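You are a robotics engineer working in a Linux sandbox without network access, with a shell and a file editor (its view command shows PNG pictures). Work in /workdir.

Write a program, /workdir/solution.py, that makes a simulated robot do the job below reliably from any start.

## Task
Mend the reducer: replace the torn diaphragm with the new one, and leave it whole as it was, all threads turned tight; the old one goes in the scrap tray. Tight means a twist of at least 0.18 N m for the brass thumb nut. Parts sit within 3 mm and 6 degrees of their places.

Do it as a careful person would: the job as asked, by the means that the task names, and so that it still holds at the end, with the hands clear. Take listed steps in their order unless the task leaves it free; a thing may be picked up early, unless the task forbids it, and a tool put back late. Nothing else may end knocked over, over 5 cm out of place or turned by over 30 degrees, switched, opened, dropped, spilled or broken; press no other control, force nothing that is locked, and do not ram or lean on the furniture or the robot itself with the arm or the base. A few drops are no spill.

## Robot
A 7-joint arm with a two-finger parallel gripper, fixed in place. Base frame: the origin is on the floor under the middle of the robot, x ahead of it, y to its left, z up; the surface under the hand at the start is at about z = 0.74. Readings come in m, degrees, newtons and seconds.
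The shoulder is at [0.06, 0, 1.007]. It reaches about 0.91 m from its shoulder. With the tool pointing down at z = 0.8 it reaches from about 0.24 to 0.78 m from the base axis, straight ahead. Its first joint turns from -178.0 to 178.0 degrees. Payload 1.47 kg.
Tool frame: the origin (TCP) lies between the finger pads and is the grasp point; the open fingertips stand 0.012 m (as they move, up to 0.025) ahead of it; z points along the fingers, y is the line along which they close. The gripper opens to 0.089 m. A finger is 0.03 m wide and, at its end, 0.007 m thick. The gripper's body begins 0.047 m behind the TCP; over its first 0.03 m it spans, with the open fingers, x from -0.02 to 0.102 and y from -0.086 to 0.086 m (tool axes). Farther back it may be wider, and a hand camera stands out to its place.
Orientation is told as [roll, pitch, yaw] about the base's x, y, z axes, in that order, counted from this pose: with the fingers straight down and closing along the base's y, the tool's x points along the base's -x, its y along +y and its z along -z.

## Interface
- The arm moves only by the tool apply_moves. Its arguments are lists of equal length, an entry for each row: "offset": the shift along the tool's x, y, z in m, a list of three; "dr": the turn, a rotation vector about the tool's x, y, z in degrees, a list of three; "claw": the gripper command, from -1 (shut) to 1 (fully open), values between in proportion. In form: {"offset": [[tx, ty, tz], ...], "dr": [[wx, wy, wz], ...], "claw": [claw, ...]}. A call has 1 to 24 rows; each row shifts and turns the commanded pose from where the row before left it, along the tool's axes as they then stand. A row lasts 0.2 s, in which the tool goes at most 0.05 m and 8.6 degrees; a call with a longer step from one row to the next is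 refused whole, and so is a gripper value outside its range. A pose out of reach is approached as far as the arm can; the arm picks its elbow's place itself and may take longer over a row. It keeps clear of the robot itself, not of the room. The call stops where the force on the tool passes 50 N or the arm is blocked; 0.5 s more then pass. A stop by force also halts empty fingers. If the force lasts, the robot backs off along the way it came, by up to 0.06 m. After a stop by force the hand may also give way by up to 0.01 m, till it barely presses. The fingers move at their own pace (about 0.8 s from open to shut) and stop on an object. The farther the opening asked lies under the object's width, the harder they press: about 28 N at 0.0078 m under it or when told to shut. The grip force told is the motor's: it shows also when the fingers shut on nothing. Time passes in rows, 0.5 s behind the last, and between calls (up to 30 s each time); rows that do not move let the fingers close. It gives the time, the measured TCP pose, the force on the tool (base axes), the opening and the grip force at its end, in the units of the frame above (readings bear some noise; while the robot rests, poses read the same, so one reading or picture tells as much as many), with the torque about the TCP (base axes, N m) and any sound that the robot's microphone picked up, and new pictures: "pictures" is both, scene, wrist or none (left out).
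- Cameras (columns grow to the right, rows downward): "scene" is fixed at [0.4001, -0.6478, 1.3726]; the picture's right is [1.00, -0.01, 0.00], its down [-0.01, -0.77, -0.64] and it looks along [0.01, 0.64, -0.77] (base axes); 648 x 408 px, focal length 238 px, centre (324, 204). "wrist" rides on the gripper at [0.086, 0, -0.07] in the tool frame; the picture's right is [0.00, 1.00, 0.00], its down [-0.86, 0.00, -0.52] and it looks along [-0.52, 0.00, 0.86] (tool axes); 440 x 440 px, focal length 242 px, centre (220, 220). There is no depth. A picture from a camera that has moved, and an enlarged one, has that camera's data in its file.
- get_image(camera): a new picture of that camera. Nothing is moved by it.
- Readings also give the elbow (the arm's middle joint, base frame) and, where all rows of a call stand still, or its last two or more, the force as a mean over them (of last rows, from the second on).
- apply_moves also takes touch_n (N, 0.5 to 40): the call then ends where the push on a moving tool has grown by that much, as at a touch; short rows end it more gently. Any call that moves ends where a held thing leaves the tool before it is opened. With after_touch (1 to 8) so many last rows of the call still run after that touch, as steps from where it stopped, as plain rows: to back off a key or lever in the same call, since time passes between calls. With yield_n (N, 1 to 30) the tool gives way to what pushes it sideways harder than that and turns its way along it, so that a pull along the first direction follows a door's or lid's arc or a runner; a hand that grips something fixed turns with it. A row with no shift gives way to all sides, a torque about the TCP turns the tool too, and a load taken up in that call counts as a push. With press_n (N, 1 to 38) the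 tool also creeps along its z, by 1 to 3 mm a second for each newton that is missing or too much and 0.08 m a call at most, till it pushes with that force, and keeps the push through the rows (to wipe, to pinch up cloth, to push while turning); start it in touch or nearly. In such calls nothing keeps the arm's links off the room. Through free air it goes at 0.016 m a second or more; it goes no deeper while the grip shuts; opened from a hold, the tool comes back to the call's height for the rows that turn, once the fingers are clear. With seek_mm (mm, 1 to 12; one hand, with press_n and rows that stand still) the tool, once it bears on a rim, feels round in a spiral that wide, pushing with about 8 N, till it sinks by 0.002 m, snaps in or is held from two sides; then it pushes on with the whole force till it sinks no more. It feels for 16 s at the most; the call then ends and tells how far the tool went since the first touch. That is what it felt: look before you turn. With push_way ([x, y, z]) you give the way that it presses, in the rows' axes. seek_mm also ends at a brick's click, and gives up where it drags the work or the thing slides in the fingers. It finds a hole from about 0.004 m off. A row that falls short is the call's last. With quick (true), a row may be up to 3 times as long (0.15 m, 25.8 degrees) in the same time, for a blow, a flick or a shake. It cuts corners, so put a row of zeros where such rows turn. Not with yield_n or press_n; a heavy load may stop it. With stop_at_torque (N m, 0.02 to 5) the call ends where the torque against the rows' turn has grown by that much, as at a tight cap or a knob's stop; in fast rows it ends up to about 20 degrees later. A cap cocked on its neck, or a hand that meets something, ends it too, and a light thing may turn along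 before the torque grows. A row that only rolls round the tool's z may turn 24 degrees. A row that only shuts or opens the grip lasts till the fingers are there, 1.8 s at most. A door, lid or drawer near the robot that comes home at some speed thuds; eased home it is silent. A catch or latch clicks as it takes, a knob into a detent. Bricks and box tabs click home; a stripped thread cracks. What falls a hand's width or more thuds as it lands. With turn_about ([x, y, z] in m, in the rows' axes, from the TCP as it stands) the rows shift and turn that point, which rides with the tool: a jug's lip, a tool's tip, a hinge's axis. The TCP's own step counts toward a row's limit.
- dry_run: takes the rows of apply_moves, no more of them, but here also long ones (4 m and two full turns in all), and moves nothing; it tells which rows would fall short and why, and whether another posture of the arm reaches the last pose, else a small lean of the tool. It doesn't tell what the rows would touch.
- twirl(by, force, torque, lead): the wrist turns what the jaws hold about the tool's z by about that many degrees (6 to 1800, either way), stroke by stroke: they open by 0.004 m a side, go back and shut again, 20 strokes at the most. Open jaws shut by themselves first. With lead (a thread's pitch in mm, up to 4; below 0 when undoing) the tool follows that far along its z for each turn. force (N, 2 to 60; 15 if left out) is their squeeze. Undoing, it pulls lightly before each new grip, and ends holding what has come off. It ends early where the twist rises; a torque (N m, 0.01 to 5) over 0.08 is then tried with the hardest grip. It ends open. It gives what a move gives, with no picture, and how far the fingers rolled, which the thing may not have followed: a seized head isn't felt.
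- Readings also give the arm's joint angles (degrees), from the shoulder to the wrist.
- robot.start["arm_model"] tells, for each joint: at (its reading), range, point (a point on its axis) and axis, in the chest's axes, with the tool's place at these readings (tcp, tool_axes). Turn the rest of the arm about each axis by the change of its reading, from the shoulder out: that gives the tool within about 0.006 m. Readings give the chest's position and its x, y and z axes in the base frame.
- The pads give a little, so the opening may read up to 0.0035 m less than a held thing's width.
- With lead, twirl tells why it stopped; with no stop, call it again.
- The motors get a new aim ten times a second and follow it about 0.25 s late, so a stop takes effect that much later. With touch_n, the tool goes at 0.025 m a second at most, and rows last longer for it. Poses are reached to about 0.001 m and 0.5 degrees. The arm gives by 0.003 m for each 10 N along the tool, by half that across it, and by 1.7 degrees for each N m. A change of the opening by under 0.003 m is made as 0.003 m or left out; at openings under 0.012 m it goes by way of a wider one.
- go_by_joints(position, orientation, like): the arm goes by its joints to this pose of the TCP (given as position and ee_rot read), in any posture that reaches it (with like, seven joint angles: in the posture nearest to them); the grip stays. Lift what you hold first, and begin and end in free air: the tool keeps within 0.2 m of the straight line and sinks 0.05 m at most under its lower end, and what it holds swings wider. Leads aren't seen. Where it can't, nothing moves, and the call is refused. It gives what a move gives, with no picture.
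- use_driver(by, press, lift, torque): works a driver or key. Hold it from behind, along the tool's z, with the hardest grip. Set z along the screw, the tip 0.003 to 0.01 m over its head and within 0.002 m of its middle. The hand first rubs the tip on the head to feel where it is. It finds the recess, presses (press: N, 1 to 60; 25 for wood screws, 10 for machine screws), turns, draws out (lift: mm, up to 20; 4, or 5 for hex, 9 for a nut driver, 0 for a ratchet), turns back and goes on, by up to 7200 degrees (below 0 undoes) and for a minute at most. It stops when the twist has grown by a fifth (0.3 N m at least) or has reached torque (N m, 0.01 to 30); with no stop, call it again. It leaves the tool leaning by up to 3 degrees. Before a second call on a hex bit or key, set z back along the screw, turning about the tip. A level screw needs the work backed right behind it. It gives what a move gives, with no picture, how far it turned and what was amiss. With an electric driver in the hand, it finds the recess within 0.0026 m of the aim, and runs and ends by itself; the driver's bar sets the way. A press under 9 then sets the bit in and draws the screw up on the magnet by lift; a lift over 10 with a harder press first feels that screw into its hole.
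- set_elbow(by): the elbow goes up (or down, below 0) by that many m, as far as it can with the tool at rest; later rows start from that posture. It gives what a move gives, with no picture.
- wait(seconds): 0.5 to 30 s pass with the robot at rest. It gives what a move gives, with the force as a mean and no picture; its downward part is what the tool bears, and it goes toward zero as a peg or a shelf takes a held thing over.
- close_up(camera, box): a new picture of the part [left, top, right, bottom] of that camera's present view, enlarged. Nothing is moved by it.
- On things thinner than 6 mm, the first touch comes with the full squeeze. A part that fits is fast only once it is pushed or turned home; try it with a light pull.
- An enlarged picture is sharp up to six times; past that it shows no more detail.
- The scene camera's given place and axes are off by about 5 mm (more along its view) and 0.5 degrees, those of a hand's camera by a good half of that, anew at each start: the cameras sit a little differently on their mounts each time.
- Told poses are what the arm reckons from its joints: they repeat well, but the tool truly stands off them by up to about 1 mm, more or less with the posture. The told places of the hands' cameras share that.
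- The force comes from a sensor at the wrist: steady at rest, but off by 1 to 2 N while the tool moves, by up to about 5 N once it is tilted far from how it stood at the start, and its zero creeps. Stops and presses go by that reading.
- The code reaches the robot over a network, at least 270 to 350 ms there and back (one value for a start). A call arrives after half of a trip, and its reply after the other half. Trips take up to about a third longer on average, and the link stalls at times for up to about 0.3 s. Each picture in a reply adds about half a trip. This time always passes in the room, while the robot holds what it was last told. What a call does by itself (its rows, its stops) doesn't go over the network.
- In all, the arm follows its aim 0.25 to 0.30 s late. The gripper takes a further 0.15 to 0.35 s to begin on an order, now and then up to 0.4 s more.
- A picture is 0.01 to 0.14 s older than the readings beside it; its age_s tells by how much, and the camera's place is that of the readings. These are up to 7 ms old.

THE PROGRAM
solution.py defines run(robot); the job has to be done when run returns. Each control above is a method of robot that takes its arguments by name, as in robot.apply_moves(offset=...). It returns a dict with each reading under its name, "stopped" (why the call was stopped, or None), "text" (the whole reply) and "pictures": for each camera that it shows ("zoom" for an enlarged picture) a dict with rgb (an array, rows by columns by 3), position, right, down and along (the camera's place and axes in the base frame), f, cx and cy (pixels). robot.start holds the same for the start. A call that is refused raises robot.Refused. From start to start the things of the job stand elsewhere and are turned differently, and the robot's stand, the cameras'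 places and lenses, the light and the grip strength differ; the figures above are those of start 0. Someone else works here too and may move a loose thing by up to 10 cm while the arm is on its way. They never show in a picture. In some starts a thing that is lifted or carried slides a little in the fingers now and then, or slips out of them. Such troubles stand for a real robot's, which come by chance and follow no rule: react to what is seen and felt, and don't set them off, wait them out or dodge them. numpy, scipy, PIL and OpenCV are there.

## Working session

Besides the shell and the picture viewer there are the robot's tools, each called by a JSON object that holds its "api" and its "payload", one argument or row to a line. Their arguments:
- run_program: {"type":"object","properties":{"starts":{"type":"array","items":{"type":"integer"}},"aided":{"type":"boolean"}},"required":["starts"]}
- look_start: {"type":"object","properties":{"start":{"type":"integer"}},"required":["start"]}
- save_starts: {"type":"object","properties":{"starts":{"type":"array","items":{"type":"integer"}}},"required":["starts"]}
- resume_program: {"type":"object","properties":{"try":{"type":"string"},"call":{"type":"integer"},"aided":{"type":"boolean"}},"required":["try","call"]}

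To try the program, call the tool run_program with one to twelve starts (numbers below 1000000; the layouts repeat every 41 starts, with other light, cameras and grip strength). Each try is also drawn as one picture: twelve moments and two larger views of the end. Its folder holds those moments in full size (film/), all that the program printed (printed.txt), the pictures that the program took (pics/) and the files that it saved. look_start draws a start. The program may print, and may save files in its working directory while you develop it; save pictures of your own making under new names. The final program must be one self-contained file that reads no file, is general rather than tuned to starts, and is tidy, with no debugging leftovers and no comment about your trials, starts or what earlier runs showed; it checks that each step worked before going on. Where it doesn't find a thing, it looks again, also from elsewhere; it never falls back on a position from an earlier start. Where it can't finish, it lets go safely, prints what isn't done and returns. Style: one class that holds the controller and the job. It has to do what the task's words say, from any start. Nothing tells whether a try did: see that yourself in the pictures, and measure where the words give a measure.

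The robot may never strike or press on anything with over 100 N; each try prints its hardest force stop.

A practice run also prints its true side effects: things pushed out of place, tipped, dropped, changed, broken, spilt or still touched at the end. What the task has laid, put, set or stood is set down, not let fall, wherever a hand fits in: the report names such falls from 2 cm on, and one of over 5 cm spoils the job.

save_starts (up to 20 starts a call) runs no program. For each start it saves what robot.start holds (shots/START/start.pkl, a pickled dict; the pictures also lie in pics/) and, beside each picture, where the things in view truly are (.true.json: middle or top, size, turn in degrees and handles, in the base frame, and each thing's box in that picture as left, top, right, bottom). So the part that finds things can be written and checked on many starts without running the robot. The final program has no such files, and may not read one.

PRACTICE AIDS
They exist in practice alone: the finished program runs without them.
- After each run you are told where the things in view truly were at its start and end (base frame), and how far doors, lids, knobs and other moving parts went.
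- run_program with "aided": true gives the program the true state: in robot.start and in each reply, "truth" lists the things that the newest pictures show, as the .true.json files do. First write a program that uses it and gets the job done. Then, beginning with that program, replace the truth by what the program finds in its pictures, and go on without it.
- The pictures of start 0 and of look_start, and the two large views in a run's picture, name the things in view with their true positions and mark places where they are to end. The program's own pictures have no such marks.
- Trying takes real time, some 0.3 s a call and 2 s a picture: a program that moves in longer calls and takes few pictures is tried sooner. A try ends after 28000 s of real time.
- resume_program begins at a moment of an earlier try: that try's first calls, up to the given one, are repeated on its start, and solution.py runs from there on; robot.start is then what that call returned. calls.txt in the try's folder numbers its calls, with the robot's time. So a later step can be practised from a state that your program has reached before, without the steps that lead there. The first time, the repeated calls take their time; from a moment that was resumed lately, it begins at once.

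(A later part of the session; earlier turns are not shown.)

```bash
cd /workdir && cat mk.sh pd.py S.sh L.sh && wc -l src/* && cat src/a_head* src/b_init* src/c_geom*
```

```text
#!/bin/bash
cd /workdir
if [ "$1" = final ]; then cat src/[a-z]_*.py > solution.py; else cat src/[a-y]_*.py dev.py $1 > solution.py; fi
python3 -c "import ast;ast.parse(open('solution.py').read())" && wc -l solution.py


class Dropper(Dev):
    def carry(s,goal):
        if not hasattr(s,'rng'): s.rng=np.random.default_rng(int(abs(s.base[1,3])*1e5)+SEED); s.drops=0
        if s.rng.random()<P.get(s.held.kind,.3) and s.drops<6 and getattr(s.held,'drops',0)<2:
            corners = [s.tool, *map(s.hover, [s.tool] + s.line(s.tool, goal, 0.005, 2.6))]
            path = [tool for a, b in zip(corners, corners[1:]) for tool in s.line(a, b, 0.0051, 2.7)][2:-1:3]
            if len(path)>3:
                w=np.array([(t@s.in_hand)[2,3]-s.bench for t in path]).clip(.002); k=s.rng.choice(len(path),p=w/w.sum())
                s.drops+=1; s.held.drops=getattr(s.held,'drops',0)+1; s.follow(path[:k+1]); c=s.claw; s.set_opening(s.opening+.008); s.feel(); s.claw=c; s.follow([s.tool]); s.log('DROP held'); s.held.grip_opening and s.lose_load()
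        super().carry(goal)
SEED=1; P={'nut':.25,'cover':.4,'seat with spring':.5,'diaphragm':.3}
Dev=Dropper
#!/bin/bash
# summary of a run
for d in /workdir/runs/$1_*; do echo "== $(basename $d) $(grep ^CAL $d/log.txt | sed 's/.* r /r /' | tr '\n' ' ') $(grep ^END $d/log.txt) nocol:$(grep -c NOCOL $d/log.txt) examine:$(grep -c ' examine ' $d/log.txt) low:$(grep -E '^F[0-9]+ (measure|settle|check_grip) (nut|cover|seat|spring)' $d/log.txt | grep -E 'sh 0\.[0-5]' | cut -d' ' -f1 | tr '\n' ' ')"; grep -E "^(SETBACK|SLIP|DROP|Trace)" $d/log.txt | grep -v "slipped out" | cut -c1-150; done
#!/bin/bash
# L.sh rundir from to : log lines between call numbers
awk -v a=$2 -v b=$3 '/^  M[0-9]/{n=substr($1,2)+0} n>=a && n<=b' /workdir/runs/$1/log.txt | sed 's/ cpu[0-9.]*//; s/ttilt 0 //; s/STOP stopped in row \([0-9]*\): the force on.*/TOUCH\1/; s/STOP stopped in row \([0-9]*\): the torque.*/TORQ\1/; s/, /,/g; s/^  //; s/\([^0-9]\)0\./\1./g' | cut -c1-${4:-170}
  140 src/a_head.py
   19 src/b_init.py
   74 src/c_geom.py
  196 src/d_motion.py
  287 src/e_vision.py
  167 src/g_find.py
  161 src/i_parts.py
  228 src/k_handle.py
  135 src/n_nuts.py
  130 src/t_job.py
    4 src/z_main.py
 1541 total
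"""Replace the torn diaphragm of a gas reducer.

The reducer is a stack on three studs: diaphragm, spring seat, spring, cover and three thumb
nuts. The stack is taken apart onto the bench, the old diaphragm is laid in the scrap tray, and
the stack is built up again on the new one. Every part is located by fitting its outline to
pictures of the wrist camera: before it is gripped, in the hand, and after it is put in place.

Poses are 4 x 4 matrices in the base frame. A part's origin is the middle of its underside.
Lengths are in metres, angles in degrees.
"""
from contextlib import suppress
from itertools import combinations, product
from types import SimpleNamespace as Record

import cv2
import numpy as np
from scipy.optimize import least_squares
from scipy.spatial.distance import cdist
from scipy.spatial.transform import Rotation

UP = np.array([0.0, 0.0, 1.0])
NOMINAL_BENCH = 0.74
USUAL_BRIGHTNESS = 148

# The gripper and the arm.
FULL_OPENING = 0.0887
TIP_AHEAD = 0.025
PAD_HALF_WIDTH = 0.015
FINGER_PLAY = 0.009
SOFT_GRIP = 0.0115  # The opening that holds the new diaphragm by its pin without squashing it.
WRIST_BEHIND = 0.247
WRIST_ASIDE = 0.076
WRIST_REACH = (0.19, 0.635)
MOST_TURN = 135
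LEAST_LEAN, MOST_LEAN = -32, 57
SIDE_GIVE = 0.0002
CLEARANCE = 0.01

# The reducer. Heights are counted from the bench.
STUD_CIRCLE = 0.06
STUDS = [(STUD_CIRCLE * np.cos(a), STUD_CIRCLE * np.sin(a)) for a in np.radians([0, 120, 240])]
FLANGE_HEIGHT = 0.058
STUD_HEIGHT = 0.072
COVER_HEIGHT = 0.060
NUT_HEIGHT = 0.065
REDUCER_HEIGHT = 0.115
PITCH = 0.001
SNUG_TORQUE = 0.12
TIGHT_TORQUE = 0.2
AIMED_TORQUE = 0.25
PLATE_SIDE = 0.17
TRAY_SIDE = 0.165
TRAY_FLOOR = 0.004
TRAY_HEIGHT = 0.035
MAP_CELL = 0.005

# The parts. Solids are upright cylinders (x, y, radius, bottom, top) whose edges show in pictures;
# bulk is more of them that only hide things and take up room. Bores are the rims of holes (x, y,
# radius, height). With blot, brass counts as one solid patch and only silhouettes are fitted. The
# fingers squeeze a band of the given width round the height "band", their tips reaching down to
# "tips". A part looks the same when turned by its period (0: round). It counts as found when the
# share "sure" of its outline lies on edges in two pictures.
SHAPES = {
    "nut": Record(
        solids=[(0, 0, 0.0127, 0.012, 0.025), (0, 0, 0.0105, 0.0, 0.003), (0, 0, 0.0068, 0.003, 0.012)],
        bulk=[],
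        bores=[(0, 0, 0.0031, 0.025)],
        radius=0.013, height=0.025, width=0.026, band=0.0185, tips=0.008,
        period=0, blot=False, topples=True, sure=0.62),
    "cover": Record(
        solids=[(0, 0, 0.046, 0.0, 0.005), (0, 0, 0.024, 0.005, 0.043)]
        + [(x, y, 0.0115, 0.0, 0.005) for x, y in STUDS],
        bulk=[(0, 0, 0.008, 0.043, 0.055)],
        bores=[(x, y, 0.0036, 0.005) for x, y in STUDS],
        radius=0.072, height=0.055, width=0.048, band=0.03, tips=0.017,
        period=120, blot=False, topples=False, sure=0.45),
    "spring": Record(
        solids=[(0, 0, 0.0138, 0.001, 0.029)],
        bulk=[],
        bores=[],
        radius=0.014, height=0.03, width=0.028, band=0.018, tips=0.007,
        period=0, blot=True, topples=True, sure=0.4),
    "seat": Record(
        solids=[(0, 0, 0.0185, 0.0, 0.009)],
        bulk=[(0, 0, 0.0105, 0.009, 0.015)],
        bores=[(0, 0, 0.0074, 0.015)],
        radius=0.0185, height=0.015, width=0.037, band=0.005, tips=0.0018,
        period=0, blot=False, topples=True, sure=0.7),
    "seat with spring": Record(
        solids=[(0, 0, 0.0185, 0.0, 0.009), (0, 0, 0.0138, 0.01, 0.038)],
        bulk=[],
        bores=[],
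        radius=0.0185, height=0.039, width=0.037, band=0.005, tips=0.0018,
        period=0, blot=True, topples=False, sure=0.6),
    "diaphragm": Record(
        solids=[(0, 0, 0.046, 0.0, 0.002), (0, 0, 0.019, 0.002, 0.003), (0, 0, 0.007, 0.003, 0.0215)]
        + [(x, y, 0.0115, 0.0, 0.002) for x, y in STUDS],
        bulk=[],
        bores=[(x, y, 0.0036, 0.002) for x, y in STUDS],
        radius=0.072, height=0.022, width=0.014, band=0.013, tips=0.0045,
        period=120, blot=False, topples=False, sure=0.42),
}
TOPPLED = 45  # A part that is tilted more than this has fallen over.

# The room that the reducer's body (plate, flange, posts, studs, fittings) and the tray take up.
SQUARE = [point for step in np.linspace(-0.5, 0.5, 21) for side in (-0.5, 0.5)
          for point in ((step, side), (side, step))]
BODY = Record(
    solids=[(0, 0, PLATE_SIDE / 2, 0.0, 0.01), (0, 0, 0.048, 0.0, FLANGE_HEIGHT)]
    + [(x, y, radius, 0.0, top) for x, y in STUDS for radius, top in ((0.012, FLANGE_HEIGHT), (0.003, STUD_HEIGHT))]
    + [(-out * x, -out * y, 0.016, 0.0, 0.045) for x, y in STUDS for out in (0.9, 1.2)],
    bulk=[(x * (PLATE_SIDE - 0.03), y * (PLATE_SIDE - 0.03), 0.015, 0.0, 0.01) for x, y in SQUARE])
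TRAY = Record(
    solids=[(0, 0, TRAY_SIDE / 2, -TRAY_FLOOR, 0.0)],
    bulk=[(x * TRAY_SIDE, y * TRAY_SIDE, 0.005, 0.0, TRAY_HEIGHT - TRAY_FLOOR) for x, y in SQUARE])

# How far a fitted pose may stray from its guess: three shifts and three turns.
STANDING = (0.003, 0.003, 0.002, 0.01, 0.01, 4)
LOOSE = (0.003, 0.003, 0.003, 4, 4, 4)
TUMBLED = (0.005, 0.005, 0.008, 12, 12, 12)
PINCHED = (0.0015, 0.001, 0.0005, 0.5, 3, 3)

# The share of a fitted outline that must lie on edges for a single picture to be trusted.
LEAST_SHARE = 0.38

# Shifts to try in turn where a part does not go onto its pin.
FEELERS = [0.0009 * np.array([x, y, 0]) for x, y in
           ((0, 0), (1, 0), (-1, 0), (0, 1), (0, -1), (2, 0), (-2, 0), (1, 1.5), (-1, -1.5), (-1, 1.5), (1, -1.5))]


class Trouble(Exception):
    """A step of the job could not be done."""


class Setback(Trouble):
    """A step went wrong in a way that another attempt may mend."""


class ReducerJob:
    """The controller and the job."""

    def __init__(self, robot):
        self.robot = robot
        self.claw = 1.0
        self.tool = self.joints = self.opening = self.force = self.moment = None
        self.note(robot.start)
        self.shoulder = np.add(robot.start["chest position"], robot.start["arm_model"]["point"][1])

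        picture = robot.start["pictures"]["wrist"]
        camera = self.pose(picture["position"])
        camera[:3, :3] = np.transpose([picture["right"], picture["down"], picture["along"]])
        self.camera_in_tool = np.linalg.inv(self.tool) @ camera
        self.mount = np.zeros(7)
        self.white_balance = np.ones(3, np.float32)

        self.bench = NOMINAL_BENCH
        self.base = self.tray = self.ground = self.bare = self.room = None
        self.parts = []
        self.scrap = self.held = self.in_hand = None

    # ---------------------------------------------------------------- geometry

    @staticmethod
    def altered(record, **changes):
        return Record(**{**vars(record), **changes})

    @staticmethod
    def pose(position=(0, 0, 0), turn=(0, 0, 0)):
        """The pose with this position and rotation vector."""
        result = np.eye(4)
        result[:3, :3] = Rotation.from_rotvec(turn, degrees=True).as_matrix()
        result[:3, 3] = position
        return result

    @staticmethod
    def apply(pose, points):
        return np.asarray(points) @ pose[:3, :3].T + pose[:3, 3]

    @staticmethod
    def bearing(vector):
        return float(np.degrees(np.arctan2(vector[1], vector[0])))

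    @staticmethod
    def wrap(angle, period=360.0):
        return (angle + period / 2) % period - period / 2

    @staticmethod
    def tilt(pose):
        return float(np.degrees(np.arccos(np.clip(pose[2, 2], -1, 1))))

    @staticmethod
    def turn_between(a, b):
        """The rotation vector that turns one direction into another."""
        axis = np.cross(a, b)
        return axis / (np.linalg.norm(axis) + 1e-12) * np.degrees(np.arctan2(np.linalg.norm(axis), np.dot(a, b)))

    @staticmethod
    def gap(a, b):
        """The level distance between two points."""
        return float(np.hypot(a[0] - b[0], a[1] - b[1]))

    @staticmethod
    def gaps(points, point):
        return np.linalg.norm(points[..., :2] - point[:2], axis=-1)

    @staticmethod
    def circle(count):
        angles = np.linspace(0, 2 * np.pi, count, endpoint=False)
        return np.column_stack([np.cos(angles), np.sin(angles), np.zeros(count)])

    def raised(self, pose, height):
        return self.pose(UP * height) @ pose

    def turned(self, pose, centre, turn):
        """The pose turned about a point by this rotation vector."""
        return self.pose(centre, turn) @ self.pose(-centre) @ pose

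    def upright(self, pose, turn=0.0):
        """The pose without its tilt, turned about the vertical."""
        return self.pose(pose[:3, 3], UP * (self.bearing(pose[:3, 0]) + turn))

    def slid(self, pose, eye, rise):
        """The pose raised along its line of sight."""
        ray = eye - pose[:3, 3]
        return self.pose(ray * rise / ray[2]) @ pose

    def cylinders(self, shape, pose):
        """Upright cylinders (x, y, radius, bottom, top) that enclose a shape in this pose."""
        x, y, radius, bottom, top = np.transpose(shape.solids + shape.bulk)
        x, y, z = self.apply(pose, np.column_stack([x, y, (bottom + top) / 2])).T
        half, slant = (top - bottom) / 2, np.hypot(*pose[:2, 2])
        rise = half * abs(pose[2, 2]) + radius * slant
        return np.column_stack([x, y, np.hypot(radius, half * slant), z - rise, z + rise])
```

```bash
cd /workdir && cat src/d_motion* src/e_vision*
```

```text
    # ---------------------------------------------------------------- the arm

    def outward(self, point):
        return self.bearing(np.asarray(point) - self.shoulder)

    def hand(self, position, heading, lean=0.0):
        """A tool pose: the camera's side towards heading, the fingers leaning that way from straight down."""
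        return self.pose(position, UP * heading) @ self.pose(turn=(0, -lean, 0)) @ np.diag([1.0, -1.0, -1.0, 1.0])

    def heading(self, tool):
        """The tool's heading, taken within half a turn of the outward direction."""
        outward = self.outward(tool[:3, 3])
        return outward + self.wrap(self.bearing(tool[:3, 1]) + 90 - outward)

    @staticmethod
    def lean(tool):
        return float(np.degrees(np.arcsin(tool[2, 0])))

    def reaches(self, tool):
        x, y, z = self.apply(np.linalg.inv(tool), self.shoulder)
        return WRIST_REACH[0] <= np.hypot(np.hypot(x, y) - WRIST_ASIDE, z + WRIST_BEHIND) <= WRIST_REACH[1]

    def note(self, reply):
        """Take over the readings of a reply."""
        self.tool = self.pose(reply["position"])
        self.tool[:3, :3] = Rotation.from_euler("xyz", reply["ee_rot"], degrees=True).as_matrix() * (-1, 1, -1)
        self.opening = reply["width"]
        self.force = np.array(reply.get("mean force") or reply["ft_force"])
        self.moment = np.array(reply["moment"])
        self.joints = reply["joint angles"]

    def follow(self, path, **options):
        """Move through these poses, one for each row. Tells whether the end was reached without a stop."""
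        steps = [np.linalg.inv(a) @ b for a, b in zip([self.tool] + path, path)]
        for first in range(0, len(steps), 24):
            rows = steps[first:first + 24]
            reply = self.robot.apply_moves(
                offset=[row[:3, 3].round(6).tolist() for row in rows],
                dr=[Rotation.from_matrix(row[:3, :3]).as_rotvec(degrees=True).round(4).tolist() for row in rows],
                claw=[self.claw] * len(rows), **options)
            self.note(reply)
            self.check_load(reply["stopped"])
            if reply["stopped"]:
                return False
        return True

    def check_load(self, stopped):
        """Raise a Setback if the held part has left the fingers or is caught on something."""
        if self.held and ("left the tool" in (stopped or "") or self.opening < self.held.shape.width - 0.006):
            self.lose_load()
        if self.held and np.linalg.norm(self.force) > 25:
            name = self.held.name
            self.release()
            raise Setback(f"the {name} is caught")

    def lose_load(self):
        """Give the held part up for lost. Whatever the fingers have shut on instead is set down."""
        part, self.held = self.held, None
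        part.pose, part.astray = self.tool @ self.in_hand, True
        self.note(self.robot.wait(seconds=2))
        if self.opening > part.grip_opening + 0.003:
            self.move(self.raised(self.tool, self.bench - self.tool[2, 3]), 0.002, touch_n=3)
        self.set_opening(self.opening + FINGER_PLAY)
        raise Setback(f"the {part.name} slipped out of the fingers")

    def line(self, start, goal, step, turn=8.0):
        """The poses on the straight way from start to goal; the wrist never rolls through its limit."""
        first, last = self.heading(start), self.heading(goal)
        unturned = [self.pose(turn=-UP * angle)[:3, :3] @ end[:3, :3] for angle, end in ((first, start), (last, goal))]
        tip = Rotation.from_matrix(unturned[1] @ unturned[0].T).as_rotvec(degrees=True)
        shift = goal[:3, 3] - start[:3, 3]
        swing = np.hypot(abs(last - first) + abs(tip[2]), np.hypot(tip[0], tip[1]))
        count = int(max(np.linalg.norm(shift) / step, swing / turn)) + 1
        path = []
        for share in np.arange(1, count + 1) / count:
            pose = self.pose(start[:3, 3] + share * shift, UP * (first + share * (last - first)))
            pose[:3, :3] = pose[:3, :3] @ self.pose(turn=share * tip)[:3, :3] @ unturned[0]
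            path.append(pose)
        return path

    def move(self, goal, step=0.02, rest=False, **options):
        """Go straight to goal; with rest, stand there for a steady reading of the force.

        The arm makes no turn finer than half a degree, so such a turn is left out.
        """
        turn = Rotation.from_matrix(self.tool[:3, :3] @ goal[:3, :3].T).as_rotvec(degrees=True)
        if np.linalg.norm(turn) < 0.45:
            goal = self.turned(goal, self.apply(goal, UP * TIP_AHEAD), turn)
        return self.follow(self.line(self.tool, goal, step) + [goal] * 3 * rest, **options)

    def take_posture(self, tool):
        """Go to a pose in free air with the elbow up, or in the present posture if there is no way to that."""
        angles = Rotation.from_matrix(tool[:3, :3] * (-1, 1, -1)).as_euler("xyz", degrees=True)
        try:
            self.note(self.robot.go_by_joints(position=tool[:3, 3].tolist(), orientation=angles.tolist(),
                                              like=[self.outward(tool[:3, 3]), 0, 0, 90, 0, 80, 0]))
        except self.robot.Refused:
            self.move(tool)

    def overhead(self, tool):
        """The pose, raised till fingers and load pass over the reducer."""
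        lowest = self.apply(tool, [(x, 0, TIP_AHEAD) for x in (-PAD_HALF_WIDTH, PAD_HALF_WIDTH)])[:, 2].min()
        if self.held:
            rim = self.circle(8) * self.held.shape.radius
            lowest = min(lowest, self.apply(tool @ self.in_hand, rim)[:, 2].min())
        return self.raised(tool, max(0.0, self.bench + REDUCER_HEIGHT + 0.012 - lowest))

    def travel(self, goal, opening=None):
        """Go up, across and down to goal; once they are up, empty fingers take this opening."""
        top, across = self.overhead(self.tool), self.overhead(goal)
        free = top[2, 3] < self.tool[2, 3] + 0.003 or self.move(top, 0.015)
        if opening is not None:
            self.claw = self.claw_for(opening)
        if free and not self.held and abs(self.joints[2]) > 35:
            self.move(self.raised(top, 0.04))
            self.take_posture(self.tool)
        free = free and self.move(across, 0.025 if self.held else 0.035)
        if not (free and (across[2, 3] == goal[2, 3] or self.move(goal, 0.01, touch_n=6))):
            raise Setback("the arm was stopped on its way")

    @staticmethod
    def claw_for(opening):
        return float(np.clip(2 * opening / FULL_OPENING - 1, -1, 1))

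    def set_opening(self, opening):
        self.claw = self.claw_for(opening)
        self.follow([self.tool])

    def feel(self):
        """The steady force on the tool."""
        self.follow([self.tool] * 2)
        return self.force

    def vantage(self, point, distance, heading=None, lean=20.0):
        """A tool pose from which the wrist camera sees point, clear of the fingers and their load."""
        aside = np.radians(5 if self.held else 23)
        ahead = self.camera_in_tool[:3, 3] + distance * np.array([-np.sin(aside), 0, np.cos(aside)])
        heading = self.outward(point) if heading is None else heading
        tools = [self.overhead(self.hand(point, heading, lean + more) @ self.pose(-ahead))
                 for more in sorted(range(-24, 46, 3), key=abs)]
        return next(filter(self.reaches, tools), tools[0])

    # ---------------------------------------------------------------- room for the hand

    @staticmethod
    def finger_boxes(opening):
        """Boxes in the tool frame, as pairs of corners, that enclose the fingers."""
        inner = opening / 2 + 0.0004
        tip = np.interp(opening, [0.03, 0.045, 0.06, FULL_OPENING], [0.025, 0.024, 0.0215, 0.0125])
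        sections = ((0.016, inner + 0.008, tip - 0.06, tip + 0.001), (0.016, inner + 0.014, tip - 0.06, tip - 0.015),
                    (0.016, inner + 0.024, tip - 0.075, tip - 0.042), (0.02, 0.09, -0.1, tip - 0.064))
        return [((-x, side * inner, back), (x, side * outer, front))
                for x, outer, back, front in sections for side in (-1, 1)]

    def intrusions(self, tool, part, margin, loaded=True):
        """How deep points of the hand round a part, and of its load, reach into things grown sideways by margin."""
        boxes = self.finger_boxes(part.shape.width + (0 if loaded else FINGER_PLAY))
        points = [(x, y, b[2]) for a, b in boxes
                  for x in np.linspace(a[0], b[0], 5) for y in np.linspace(a[1], b[1], 3)]
        points += [(x, y, -0.047) for x in np.linspace(-0.02, 0.102, 9) for y in np.linspace(-0.086, 0.086, 11)]
        probes = np.insert(self.apply(tool, points), 2, 0.0, axis=1)
        if loaded:
            probes = np.vstack([probes, self.cylinders(part.shape, tool @ self.in_hand)[:, :4]])
        things = [(BODY, self.base), (TRAY, self.tray)]
        things += [(other.shape, other.pose) for other in self.parts if other is not part]
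        things = np.vstack([self.cylinders(shape, pose) for shape, pose in things if pose is not None])
        near = cdist(probes[:, :2], things[:, :2]) < probes[:, 2:3] + things[:, 2] + margin
        return np.where(near, things[:, 4], self.bench).max(axis=1) - probes[:, 3]

    def within_reach(self, tool):
        """Whether the arm can come down to this pose from above."""
        turn = abs(self.heading(tool) - self.outward(tool[:3, 3]))
        return turn <= MOST_TURN and self.reaches(tool) and self.reaches(self.raised(self.overhead(tool), 0.01))

    def strain(self, tool, part):
        """How ill a tool pose at a part suits, for things in the way and for the turn of the wrist."""
        if not self.within_reach(tool):
            return np.inf
        turn = abs(self.heading(tool) - self.outward(tool[:3, 3]))
        return np.maximum(self.intrusions(tool, part, 0.002, loaded=False) - 0.001, 0).sum() / 0.002 + turn / 90

    def hover(self, tool):
        """The pose at the height where hand and load just pass over what is under them."""
        load = self.cylinders(self.held.shape, tool @ self.in_hand)
        cells = np.clip((load[:, :2] - self.ground[0, 0, :2]) / MAP_CELL + 0.5, 0, len(self.room) - 1).astype(int)
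        cluttered = np.any(self.room[cells[:, 1], cells[:, 0]] < load[:, 2] + CLEARANCE)
        over_clutter = self.bench + 0.02 * cluttered - load[:, 3].min()
        return self.raised(tool, max(self.intrusions(tool, self.held, CLEARANCE).max(), over_clutter) + CLEARANCE)

    def carry(self, goal):
        """Take the held part to goal, keeping it low so that it cannot fall far."""
        corners = [self.tool, *map(self.hover, [self.tool] + self.line(self.tool, goal, 0.005, 2.6))]
        path = [tool for a, b in zip(corners, corners[1:]) for tool in self.line(a, b, 0.0051, 2.7)]
        if not (self.follow(path[2:-1:3] + path[-1:]) and self.move(goal, 0.005, touch_n=6)):
            raise Setback("the arm was stopped on its way")
    # ---------------------------------------------------------------- pictures

    def make_view(self, picture, on_hand=True):
        """A picture with its camera, corrected for the camera's true seat and colour cast."""
        axes = np.array([picture["right"], picture["down"], picture["along"]], float)
        view = Record(
            rgb=cv2.GaussianBlur(np.asarray(picture["rgb"], np.float32), (0, 0), 0.9),
            told=(np.array(picture["position"], float), axes, picture["f"]),
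            centre=np.array([picture["cx"], picture["cy"]]) - 0.5,
            tool=self.tool if on_hand else None, opening=self.opening,
            load=self.held and (self.held.shape, self.tool @ self.in_hand))
        self.seat_camera(view, self.mount if on_hand else np.zeros(7))
        if on_hand:
            view.rgb *= self.white_balance
        return view

    @staticmethod
    def seat_camera(view, mount):
        """Apply the camera's errors to a view: a shift, a turn and a change of focal length."""
        eye, axes, f = view.told
        view.eye = eye + axes.T @ mount[:3]
        view.axes = Rotation.from_rotvec(mount[3:6]).as_matrix() @ axes
        view.f = f * (1 + mount[6])

    def look(self, point=None, radius=0.0):
        """A wrist picture: the whole view, or enlarged to this radius round a point."""
        if point is not None:
            whole, camera = self.robot.start["pictures"]["wrist"], self.tool @ self.camera_in_tool
            lens = Record(told=(camera[:3, 3], camera[:3, :3].T, whole["f"]), centre=(whole["cx"], whole["cy"]))
            self.seat_camera(lens, self.mount)
            size = len(whole["rgb"])
            half = int(max(size / 12 + 1, radius * lens.f / max(0.03, (point - lens.eye) @ lens.axes[2])))
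            if half < 0.45 * size:
                x, y = (int(c) for c in np.clip(self.project(lens, point), half, size - half))
                reply = self.robot.close_up(camera="wrist", box=[x - half, y - half, x + half, y + half])
                return self.make_view(reply["pictures"]["zoom"])
        return self.make_view(self.robot.get_image(camera="wrist")["pictures"]["wrist"])

    @staticmethod
    def project(view, points):
        seen = (np.asarray(points) - view.eye) @ view.axes.T
        return view.centre + view.f * seen[..., :2] / np.maximum(seen[..., 2:], 1e-3)

    @staticmethod
    def sample(image, pixels):
        """Image values at a two-dimensional array of pixel positions."""
        pixels = np.asarray(pixels, np.float32)
        return cv2.remap(image, pixels[..., 0], pixels[..., 1], cv2.INTER_LINEAR,
                         borderMode=cv2.BORDER_REPLICATE)

    def in_sight(self, view, points, shape=None):
        """Which points (of this shape) are in the picture and not hidden by the gripper or its load."""
        pixels = self.project(view, points)
        seen = np.all((pixels > 2) & (pixels < np.array(view.rgb.shape[1::-1]) - 3), axis=-1)
        if view.tool is None:
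            return seen
        if view.load and view.load[0] is not shape:
            to_load = np.linalg.inv(view.load[1])
            seen &= ~self.hidden(view.load[0], self.apply(to_load, points), self.apply(to_load, view.eye), 0.0015)
        to_tool = np.linalg.inv(view.tool)
        eye = self.apply(to_tool, view.eye)
        rays = self.apply(to_tool, points) - eye + 1e-9
        for corner, opposite in self.finger_boxes(view.opening) + [((-0.05, -0.2, -0.2), (0.042, 0.2, -0.058))]:
            a, b = (np.array(corner) - eye) / rays, (np.array(opposite) - eye) / rays
            enter, leave = np.minimum(a, b).max(axis=-1), np.maximum(a, b).min(axis=-1)
            seen &= ~((enter < leave) & (enter < 1) & (leave > 0))
        return seen

    @staticmethod
    def tint(rgb, colour, bench=USUAL_BRIGHTNESS):
        """How well each pixel has this colour, from 0 to 1; bench is the bench's brightness."""
        r, g, b = np.moveaxis(rgb + 6, -1, 0)
        warm, yellow = (r - g) / (r + g), (g - b) / (g + b)
        light = rgb.mean(axis=-1) / bench

        def ramp(value, low, high):
            return np.clip((value - low) / (high - low), 0, 1)

        grey = ramp(np.hypot(warm, yellow), 0.2, 0.12)
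        return {
            "brass": lambda: ramp(yellow, 0.1, 0.24) * ramp(warm, -0.02, 0.02) * ramp(warm - yellow, 0.05, -0.05),
            "red": lambda: ramp(warm, 0.2, 0.36) * ramp(yellow, 0.3, 0.2),
            "brown": lambda: ramp(warm, 0.06, 0.12) * ramp(warm, 0.36, 0.3) * ramp(yellow, 0.2, 0.12),
            "blue": lambda: ramp((b - r) / (b + r), 0.12, 0.24),
            "white": lambda: grey * ramp(light, 1.1, 1.3),
            "black": lambda: grey * ramp(light, 0.9, 0.72),
        }[colour]().astype(np.float32)

    @staticmethod
    def balance(colours):
        """The gains that turn the commonest of these colours grey."""
        level = np.log(colours + 1)
        return np.exp(np.median(level.mean(axis=1, keepdims=True) - level, axis=0))

    def plan_view(self, view, centre, half, cell):
        """The picture laid out on the level plane through centre: points, colours, what is seen."""
        steps = np.arange(-round(half / cell), round(half / cell) + 1) * cell
        x, y = np.meshgrid(steps, steps)
        points = np.stack([x, y, np.zeros_like(x)], axis=-1) + centre
        return points, self.sample(view.rgb, self.project(view, points)), self.in_sight(view, points)

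    @staticmethod
    def ring_mean(values, seen, inner, outer):
        """The mean of the seen values in a ring (radii in cells) round each cell."""
        steps = np.arange(-int(outer), int(outer) + 1)
        distance = np.hypot(*np.meshgrid(steps, steps))
        ring = ((distance >= inner) & (distance <= outer)).astype(np.float32)
        total, count = (cv2.filter2D(np.float32(layer), -1, ring, borderType=cv2.BORDER_CONSTANT)
                        for layer in (values * seen, seen))
        return total / np.maximum(count, 0.6 * ring.sum())

    def spot_score(self, plan, seen, colours, radius):
        """How much each cell looks like the middle of a lone patch of these colours and this radius (in cells)."""
        bench = np.median(plan[seen]) if seen.any() else USUAL_BRIGHTNESS
        patch = np.max([self.tint(plan, colour, bench) for colour in colours], axis=0)
        return self.ring_mean(patch, seen, 0.4 * radius, radius) - self.ring_mean(patch, seen, 1.6 * radius, 2 * radius)

    @staticmethod
    def peaks(score, points, least, spacing, count):
        """The best places of a score map, kept apart by spacing, as (score, point)."""
        score, found = score.copy(), []
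        while len(found) < count and score.max() > least:
            best = np.unravel_index(score.argmax(), score.shape)
            found.append((float(score[best]), points[best]))
            score[np.linalg.norm(points - points[best], axis=-1) < spacing] = -np.inf
        return found

    # ---------------------------------------------------------------- outline fitting

    def outline(self, shape, pose, view):
        """The visible edge points of a shape and their tangents, in the shape's own frame."""
        eye = self.apply(np.linalg.inv(pose), view.eye)
        points, tangents = [], []

        def add_rim(x, y, radius, height, facing):
            outward = self.circle(int(np.clip(radius * 5000, 32, 110)))
            rim = (x, y, height) + radius * outward
            keep = facing * np.sum((eye - rim) * outward, axis=1) >= 0
            if radius > 0.03 or x or y:
                for stud in np.array(STUDS) / STUD_CIRCLE:
                    along, across = rim[:, :2] @ stud, rim[:, :2] @ (-stud[1], stud[0])
                    keep &= ~((along > 0.04) & (along < 0.055) & (abs(across) < 0.0105))
            points.append(rim[keep])
            tangents.append(np.cross(UP, outward[keep]))

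        for x, y, radius, bottom, top in shape.solids:
            for height, end_seen in ((top, eye[2] > top), (bottom, eye[2] < bottom)):
                only_outer = shape.blot or top - bottom < 0.0025
                add_rim(x, y, radius, height, (-1 if only_outer else 0) if end_seen else 1)
            distance = np.hypot(eye[0] - x, eye[1] - y)
            if top - bottom > 0.008 and distance > 1.2 * radius:
                heights = np.arange(bottom + 0.001, top, 0.0015)
                for side in (-1, 1):
                    angle = np.arctan2(eye[1] - y, eye[0] - x) + side * np.arccos(radius / distance)
                    foot = (x + radius * np.cos(angle), y + radius * np.sin(angle), 0)
                    points.append(foot + np.outer(heights, UP))
                    tangents.append(np.tile(UP, (len(heights), 1)))
        for x, y, radius, height in shape.bores:
            add_rim(x, y, radius, height if eye[2] > height else 0.0, 0)
        points, tangents = np.concatenate(points), np.concatenate(tangents)
        keep = self.in_sight(view, self.apply(pose, points), shape) & ~self.hidden(shape, points, eye)
        return points[keep], tangents[keep]

    @staticmethod
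    def hidden(shape, points, eye, margin=-0.0003):
        """Which points the shape's solids, grown by margin, hide from the eye (shape's frame)."""
        rays = eye - points + 1e-9
        covered = np.zeros(points.shape[:-1], bool)
        for x, y, radius, bottom, top in shape.solids + shape.bulk:
            a = (bottom - margin - points[..., 2]) / rays[..., 2]
            b = (top + margin - points[..., 2]) / rays[..., 2]
            enter, leave = np.maximum(np.minimum(a, b), 0), np.maximum(a, b)
            offset, level = points[..., :2] - (x, y), rays[..., :2]
            nearest = np.clip(-np.sum(offset * level, axis=-1) / np.sum(level ** 2, axis=-1), enter, leave)
            miss = np.linalg.norm(offset + nearest[..., None] * level, axis=-1)
            covered |= (leave > enter) & (miss < radius + margin)
        return covered

    def edge_image(self, view, part, pose):
        """The image in which a part's edges are sought."""
        image = np.sqrt(view.rgb + 4) * 22
        if not part.shape.blot:
            return image
        if part.colour == "brass":
            image[:] = 80
        size = 2 * int(0.003 * view.f / np.linalg.norm(pose[:3, 3] - view.eye)) + 1
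        patch = cv2.morphologyEx(self.tint(view.rgb, "brass"), cv2.MORPH_CLOSE,
                                 cv2.getStructuringElement(cv2.MORPH_ELLIPSE, (size, size)))
        return image * (1 - cv2.GaussianBlur(patch, (0, 0), 1.2)[..., None])

    def edge_pixels(self, view, pose, points, tangents):
        """Where edge points fall in the picture, and the edges' normals there."""
        pixels = self.project(view, self.apply(pose, points))
        along = self.project(view, self.apply(pose, points + 1e-4 * tangents)) - pixels
        along /= np.linalg.norm(along, axis=1, keepdims=True) + 1e-12
        return pixels, along[:, ::-1] * (1, -1)

    def match(self, view, image, part, guesses, reach, level):
        """Slide each guessed outline over the picture; the best matches as (score, pose).

        A match keeps its height if level is set, and otherwise its distance from the camera.
        """
        scale = view.f / ((guesses[0][:3, 3] - view.eye) @ view.axes[2])
        stride = max(1.0, 0.0005 * scale, reach * scale / 30)
        smooth = cv2.GaussianBlur(image, (0, 0), 0.7 * stride)
        dx, dy = (cv2.Sobel(smooth, cv2.CV_32F, *order) / 8 for order in ((1, 0), (0, 1)))
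        xx, yy, xy = (dx * dx).sum(axis=2), (dy * dy).sum(axis=2), (dx * dy).sum(axis=2)
        field = np.dstack([xx - yy, 2 * xy]) / (xx + yy + np.float32(30 / stride))[..., None]
        steps = np.arange(-round(reach * scale / stride), round(reach * scale / stride) + 1) * stride
        shifts = np.stack(np.meshgrid(steps, steps), axis=-1).reshape(-1, 2)
        found = []
        for guess in guesses:
            points, tangents = self.outline(part.shape, guess, view)
            if len(points) < 25:
                continue
            pixels, normals = self.edge_pixels(view, guess, points[::2], tangents[::2])
            doubled = np.column_stack([normals[:, 0] ** 2 - normals[:, 1] ** 2, 2 * normals.prod(axis=1)])
            values = self.sample(field, np.float32(shifts)[:, None] + np.float32(pixels))
            scores = values.reshape(len(shifts), -1) @ np.float32(doubled).ravel() / len(pixels)
            middle = self.apply(guess, points.mean(axis=0))
            pixel = self.project(view, middle) + shifts[scores.argmax()]
            ray = view.axes.T @ np.append((pixel - view.centre) / view.f, 1)
            kept = UP if level else view.axes[2]
            moved = view.eye + ray * ((middle - view.eye) @ kept) / (ray @ kept)
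            found.append((float(scores.max()), self.pose(moved - middle) @ guess))
        return sorted(found, key=lambda entry: -entry[0])

    def nearest_edges(self, image, pixels, normals, span):
        """For each point, the distance along its normal to the best edge, and that edge's weight."""
        steps = np.arange(-np.ceil(span) - 1, np.ceil(span) + 1.1, 0.5)
        across = normals[:, ::-1] * (1, -1)
        profile = sum(self.sample(image, (pixels + side * across)[:, None] + steps[:, None] * normals[:, None])
                      for side in (-1.5, 0, 1.5)) / 3
        slope = np.linalg.norm(profile[:, 2:] - profile[:, :-2], axis=2)
        left, middle, right = slope[:, :-2], slope[:, 1:-1], slope[:, 2:]
        merit = np.sqrt(middle) * (middle >= left) * (middle > right) * np.exp(-(steps[2:-2] / span) ** 2)
        best = (np.arange(len(pixels)), merit.argmax(axis=1))
        bend = np.minimum(left[best] - 2 * middle[best] + right[best], -1e-6)
        distance = steps[2:-2][best[1]] + np.clip(0.25 * (left[best] - right[best]) / bend, -0.5, 0.5)
        return distance, np.clip((middle[best] - 1.5) / 4, 0, 1) * (merit[best] > 0)

    def refine(self, views, images, part, start, frame, slack):
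        """Fit a part's pose to the edges near start; returns it with the least share of edges found.

        slack tells how far the pose may shift along and turn about the axes of frame. The part's
        apparent size may give a little too, since blur and glare shift its edges, and so may the
        place of an earlier view, since the arm's errors change with its posture.
        """
        pivot = self.apply(start, UP * part.shape.band)
        units, change = np.append(slack, 0.0002 / part.shape.radius), np.zeros(9)

        def moved(by, sized=True):
            by = by * units
            size = np.diag([1 + sized * by[6]] * 3 + [1])
            return self.pose(pivot + frame @ by[:3], frame @ by[3:6]) @ size @ self.pose(-pivot) @ start

        for span in (0.003, 0.0022) * (slack is TUMBLED) + (0.0016, 0.0012, 0.0009, 0.0007, 0.0006, 0.0006):
            pose, nudged, terms = moved(change[:7]), [moved(change[:7] + 0.01 * unit) for unit in np.eye(7)], []
            for view, image in zip(views, images):
                scale, drift = view.f / ((pivot - view.eye) @ view.axes[2]), 0.0003 * (view is not views[-1])
                points, tangents = self.outline(part.shape, pose, view)
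                if len(points) < 25:
                    return start, 0.0
                pixels, normals = self.edge_pixels(view, pose, points, tangents)
                distance, weight = self.nearest_edges(image, pixels + drift * scale * change[7:], normals,
                                                      max(1.5, span * scale))
                shifts = [self.project(view, self.apply(other, points)) - pixels for other in nudged]
                slopes = np.column_stack([np.sum(shifts * normals, axis=2).T / 0.01 / scale, drift * normals])
                terms.append((distance / scale, weight, slopes))
            distance, weight, slopes = (np.concatenate(column) for column in zip(*terms))
            step = np.zeros(9)
            for _ in range(4):
                trust = slopes.T * weight / (1 + ((distance - slopes @ step) / (0.4 * span)) ** 2) / 0.0008 ** 2
                step = np.linalg.solve(trust @ slopes + np.eye(9), trust @ distance - change)
            change += step
        shares = [np.mean(weight * (abs(distance - slopes @ step) < 0.0004)) for distance, weight, slopes in terms]
        return moved(change[:7], sized=False), float(min(shares))

    def fit(self, views, part, guesses, reach, slack, frame=None):
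        """The pose near one of the guesses that suits the views best, and its share of edges."""
        if not guesses:
            return None, 0.0
        images = [self.edge_image(view, part, guesses[0]) for view in views]
        starts = self.match(views[-1], images[-1], part, guesses, reach, level=frame is None)
        fits = [self.refine(views, images, part, start, np.eye(3) if frame is None else frame, slack)
                for _, start in starts[:10 if slack is TUMBLED else 4]]
        return max(fits, key=lambda entry: entry[1], default=(guesses[0], 0.0))
```

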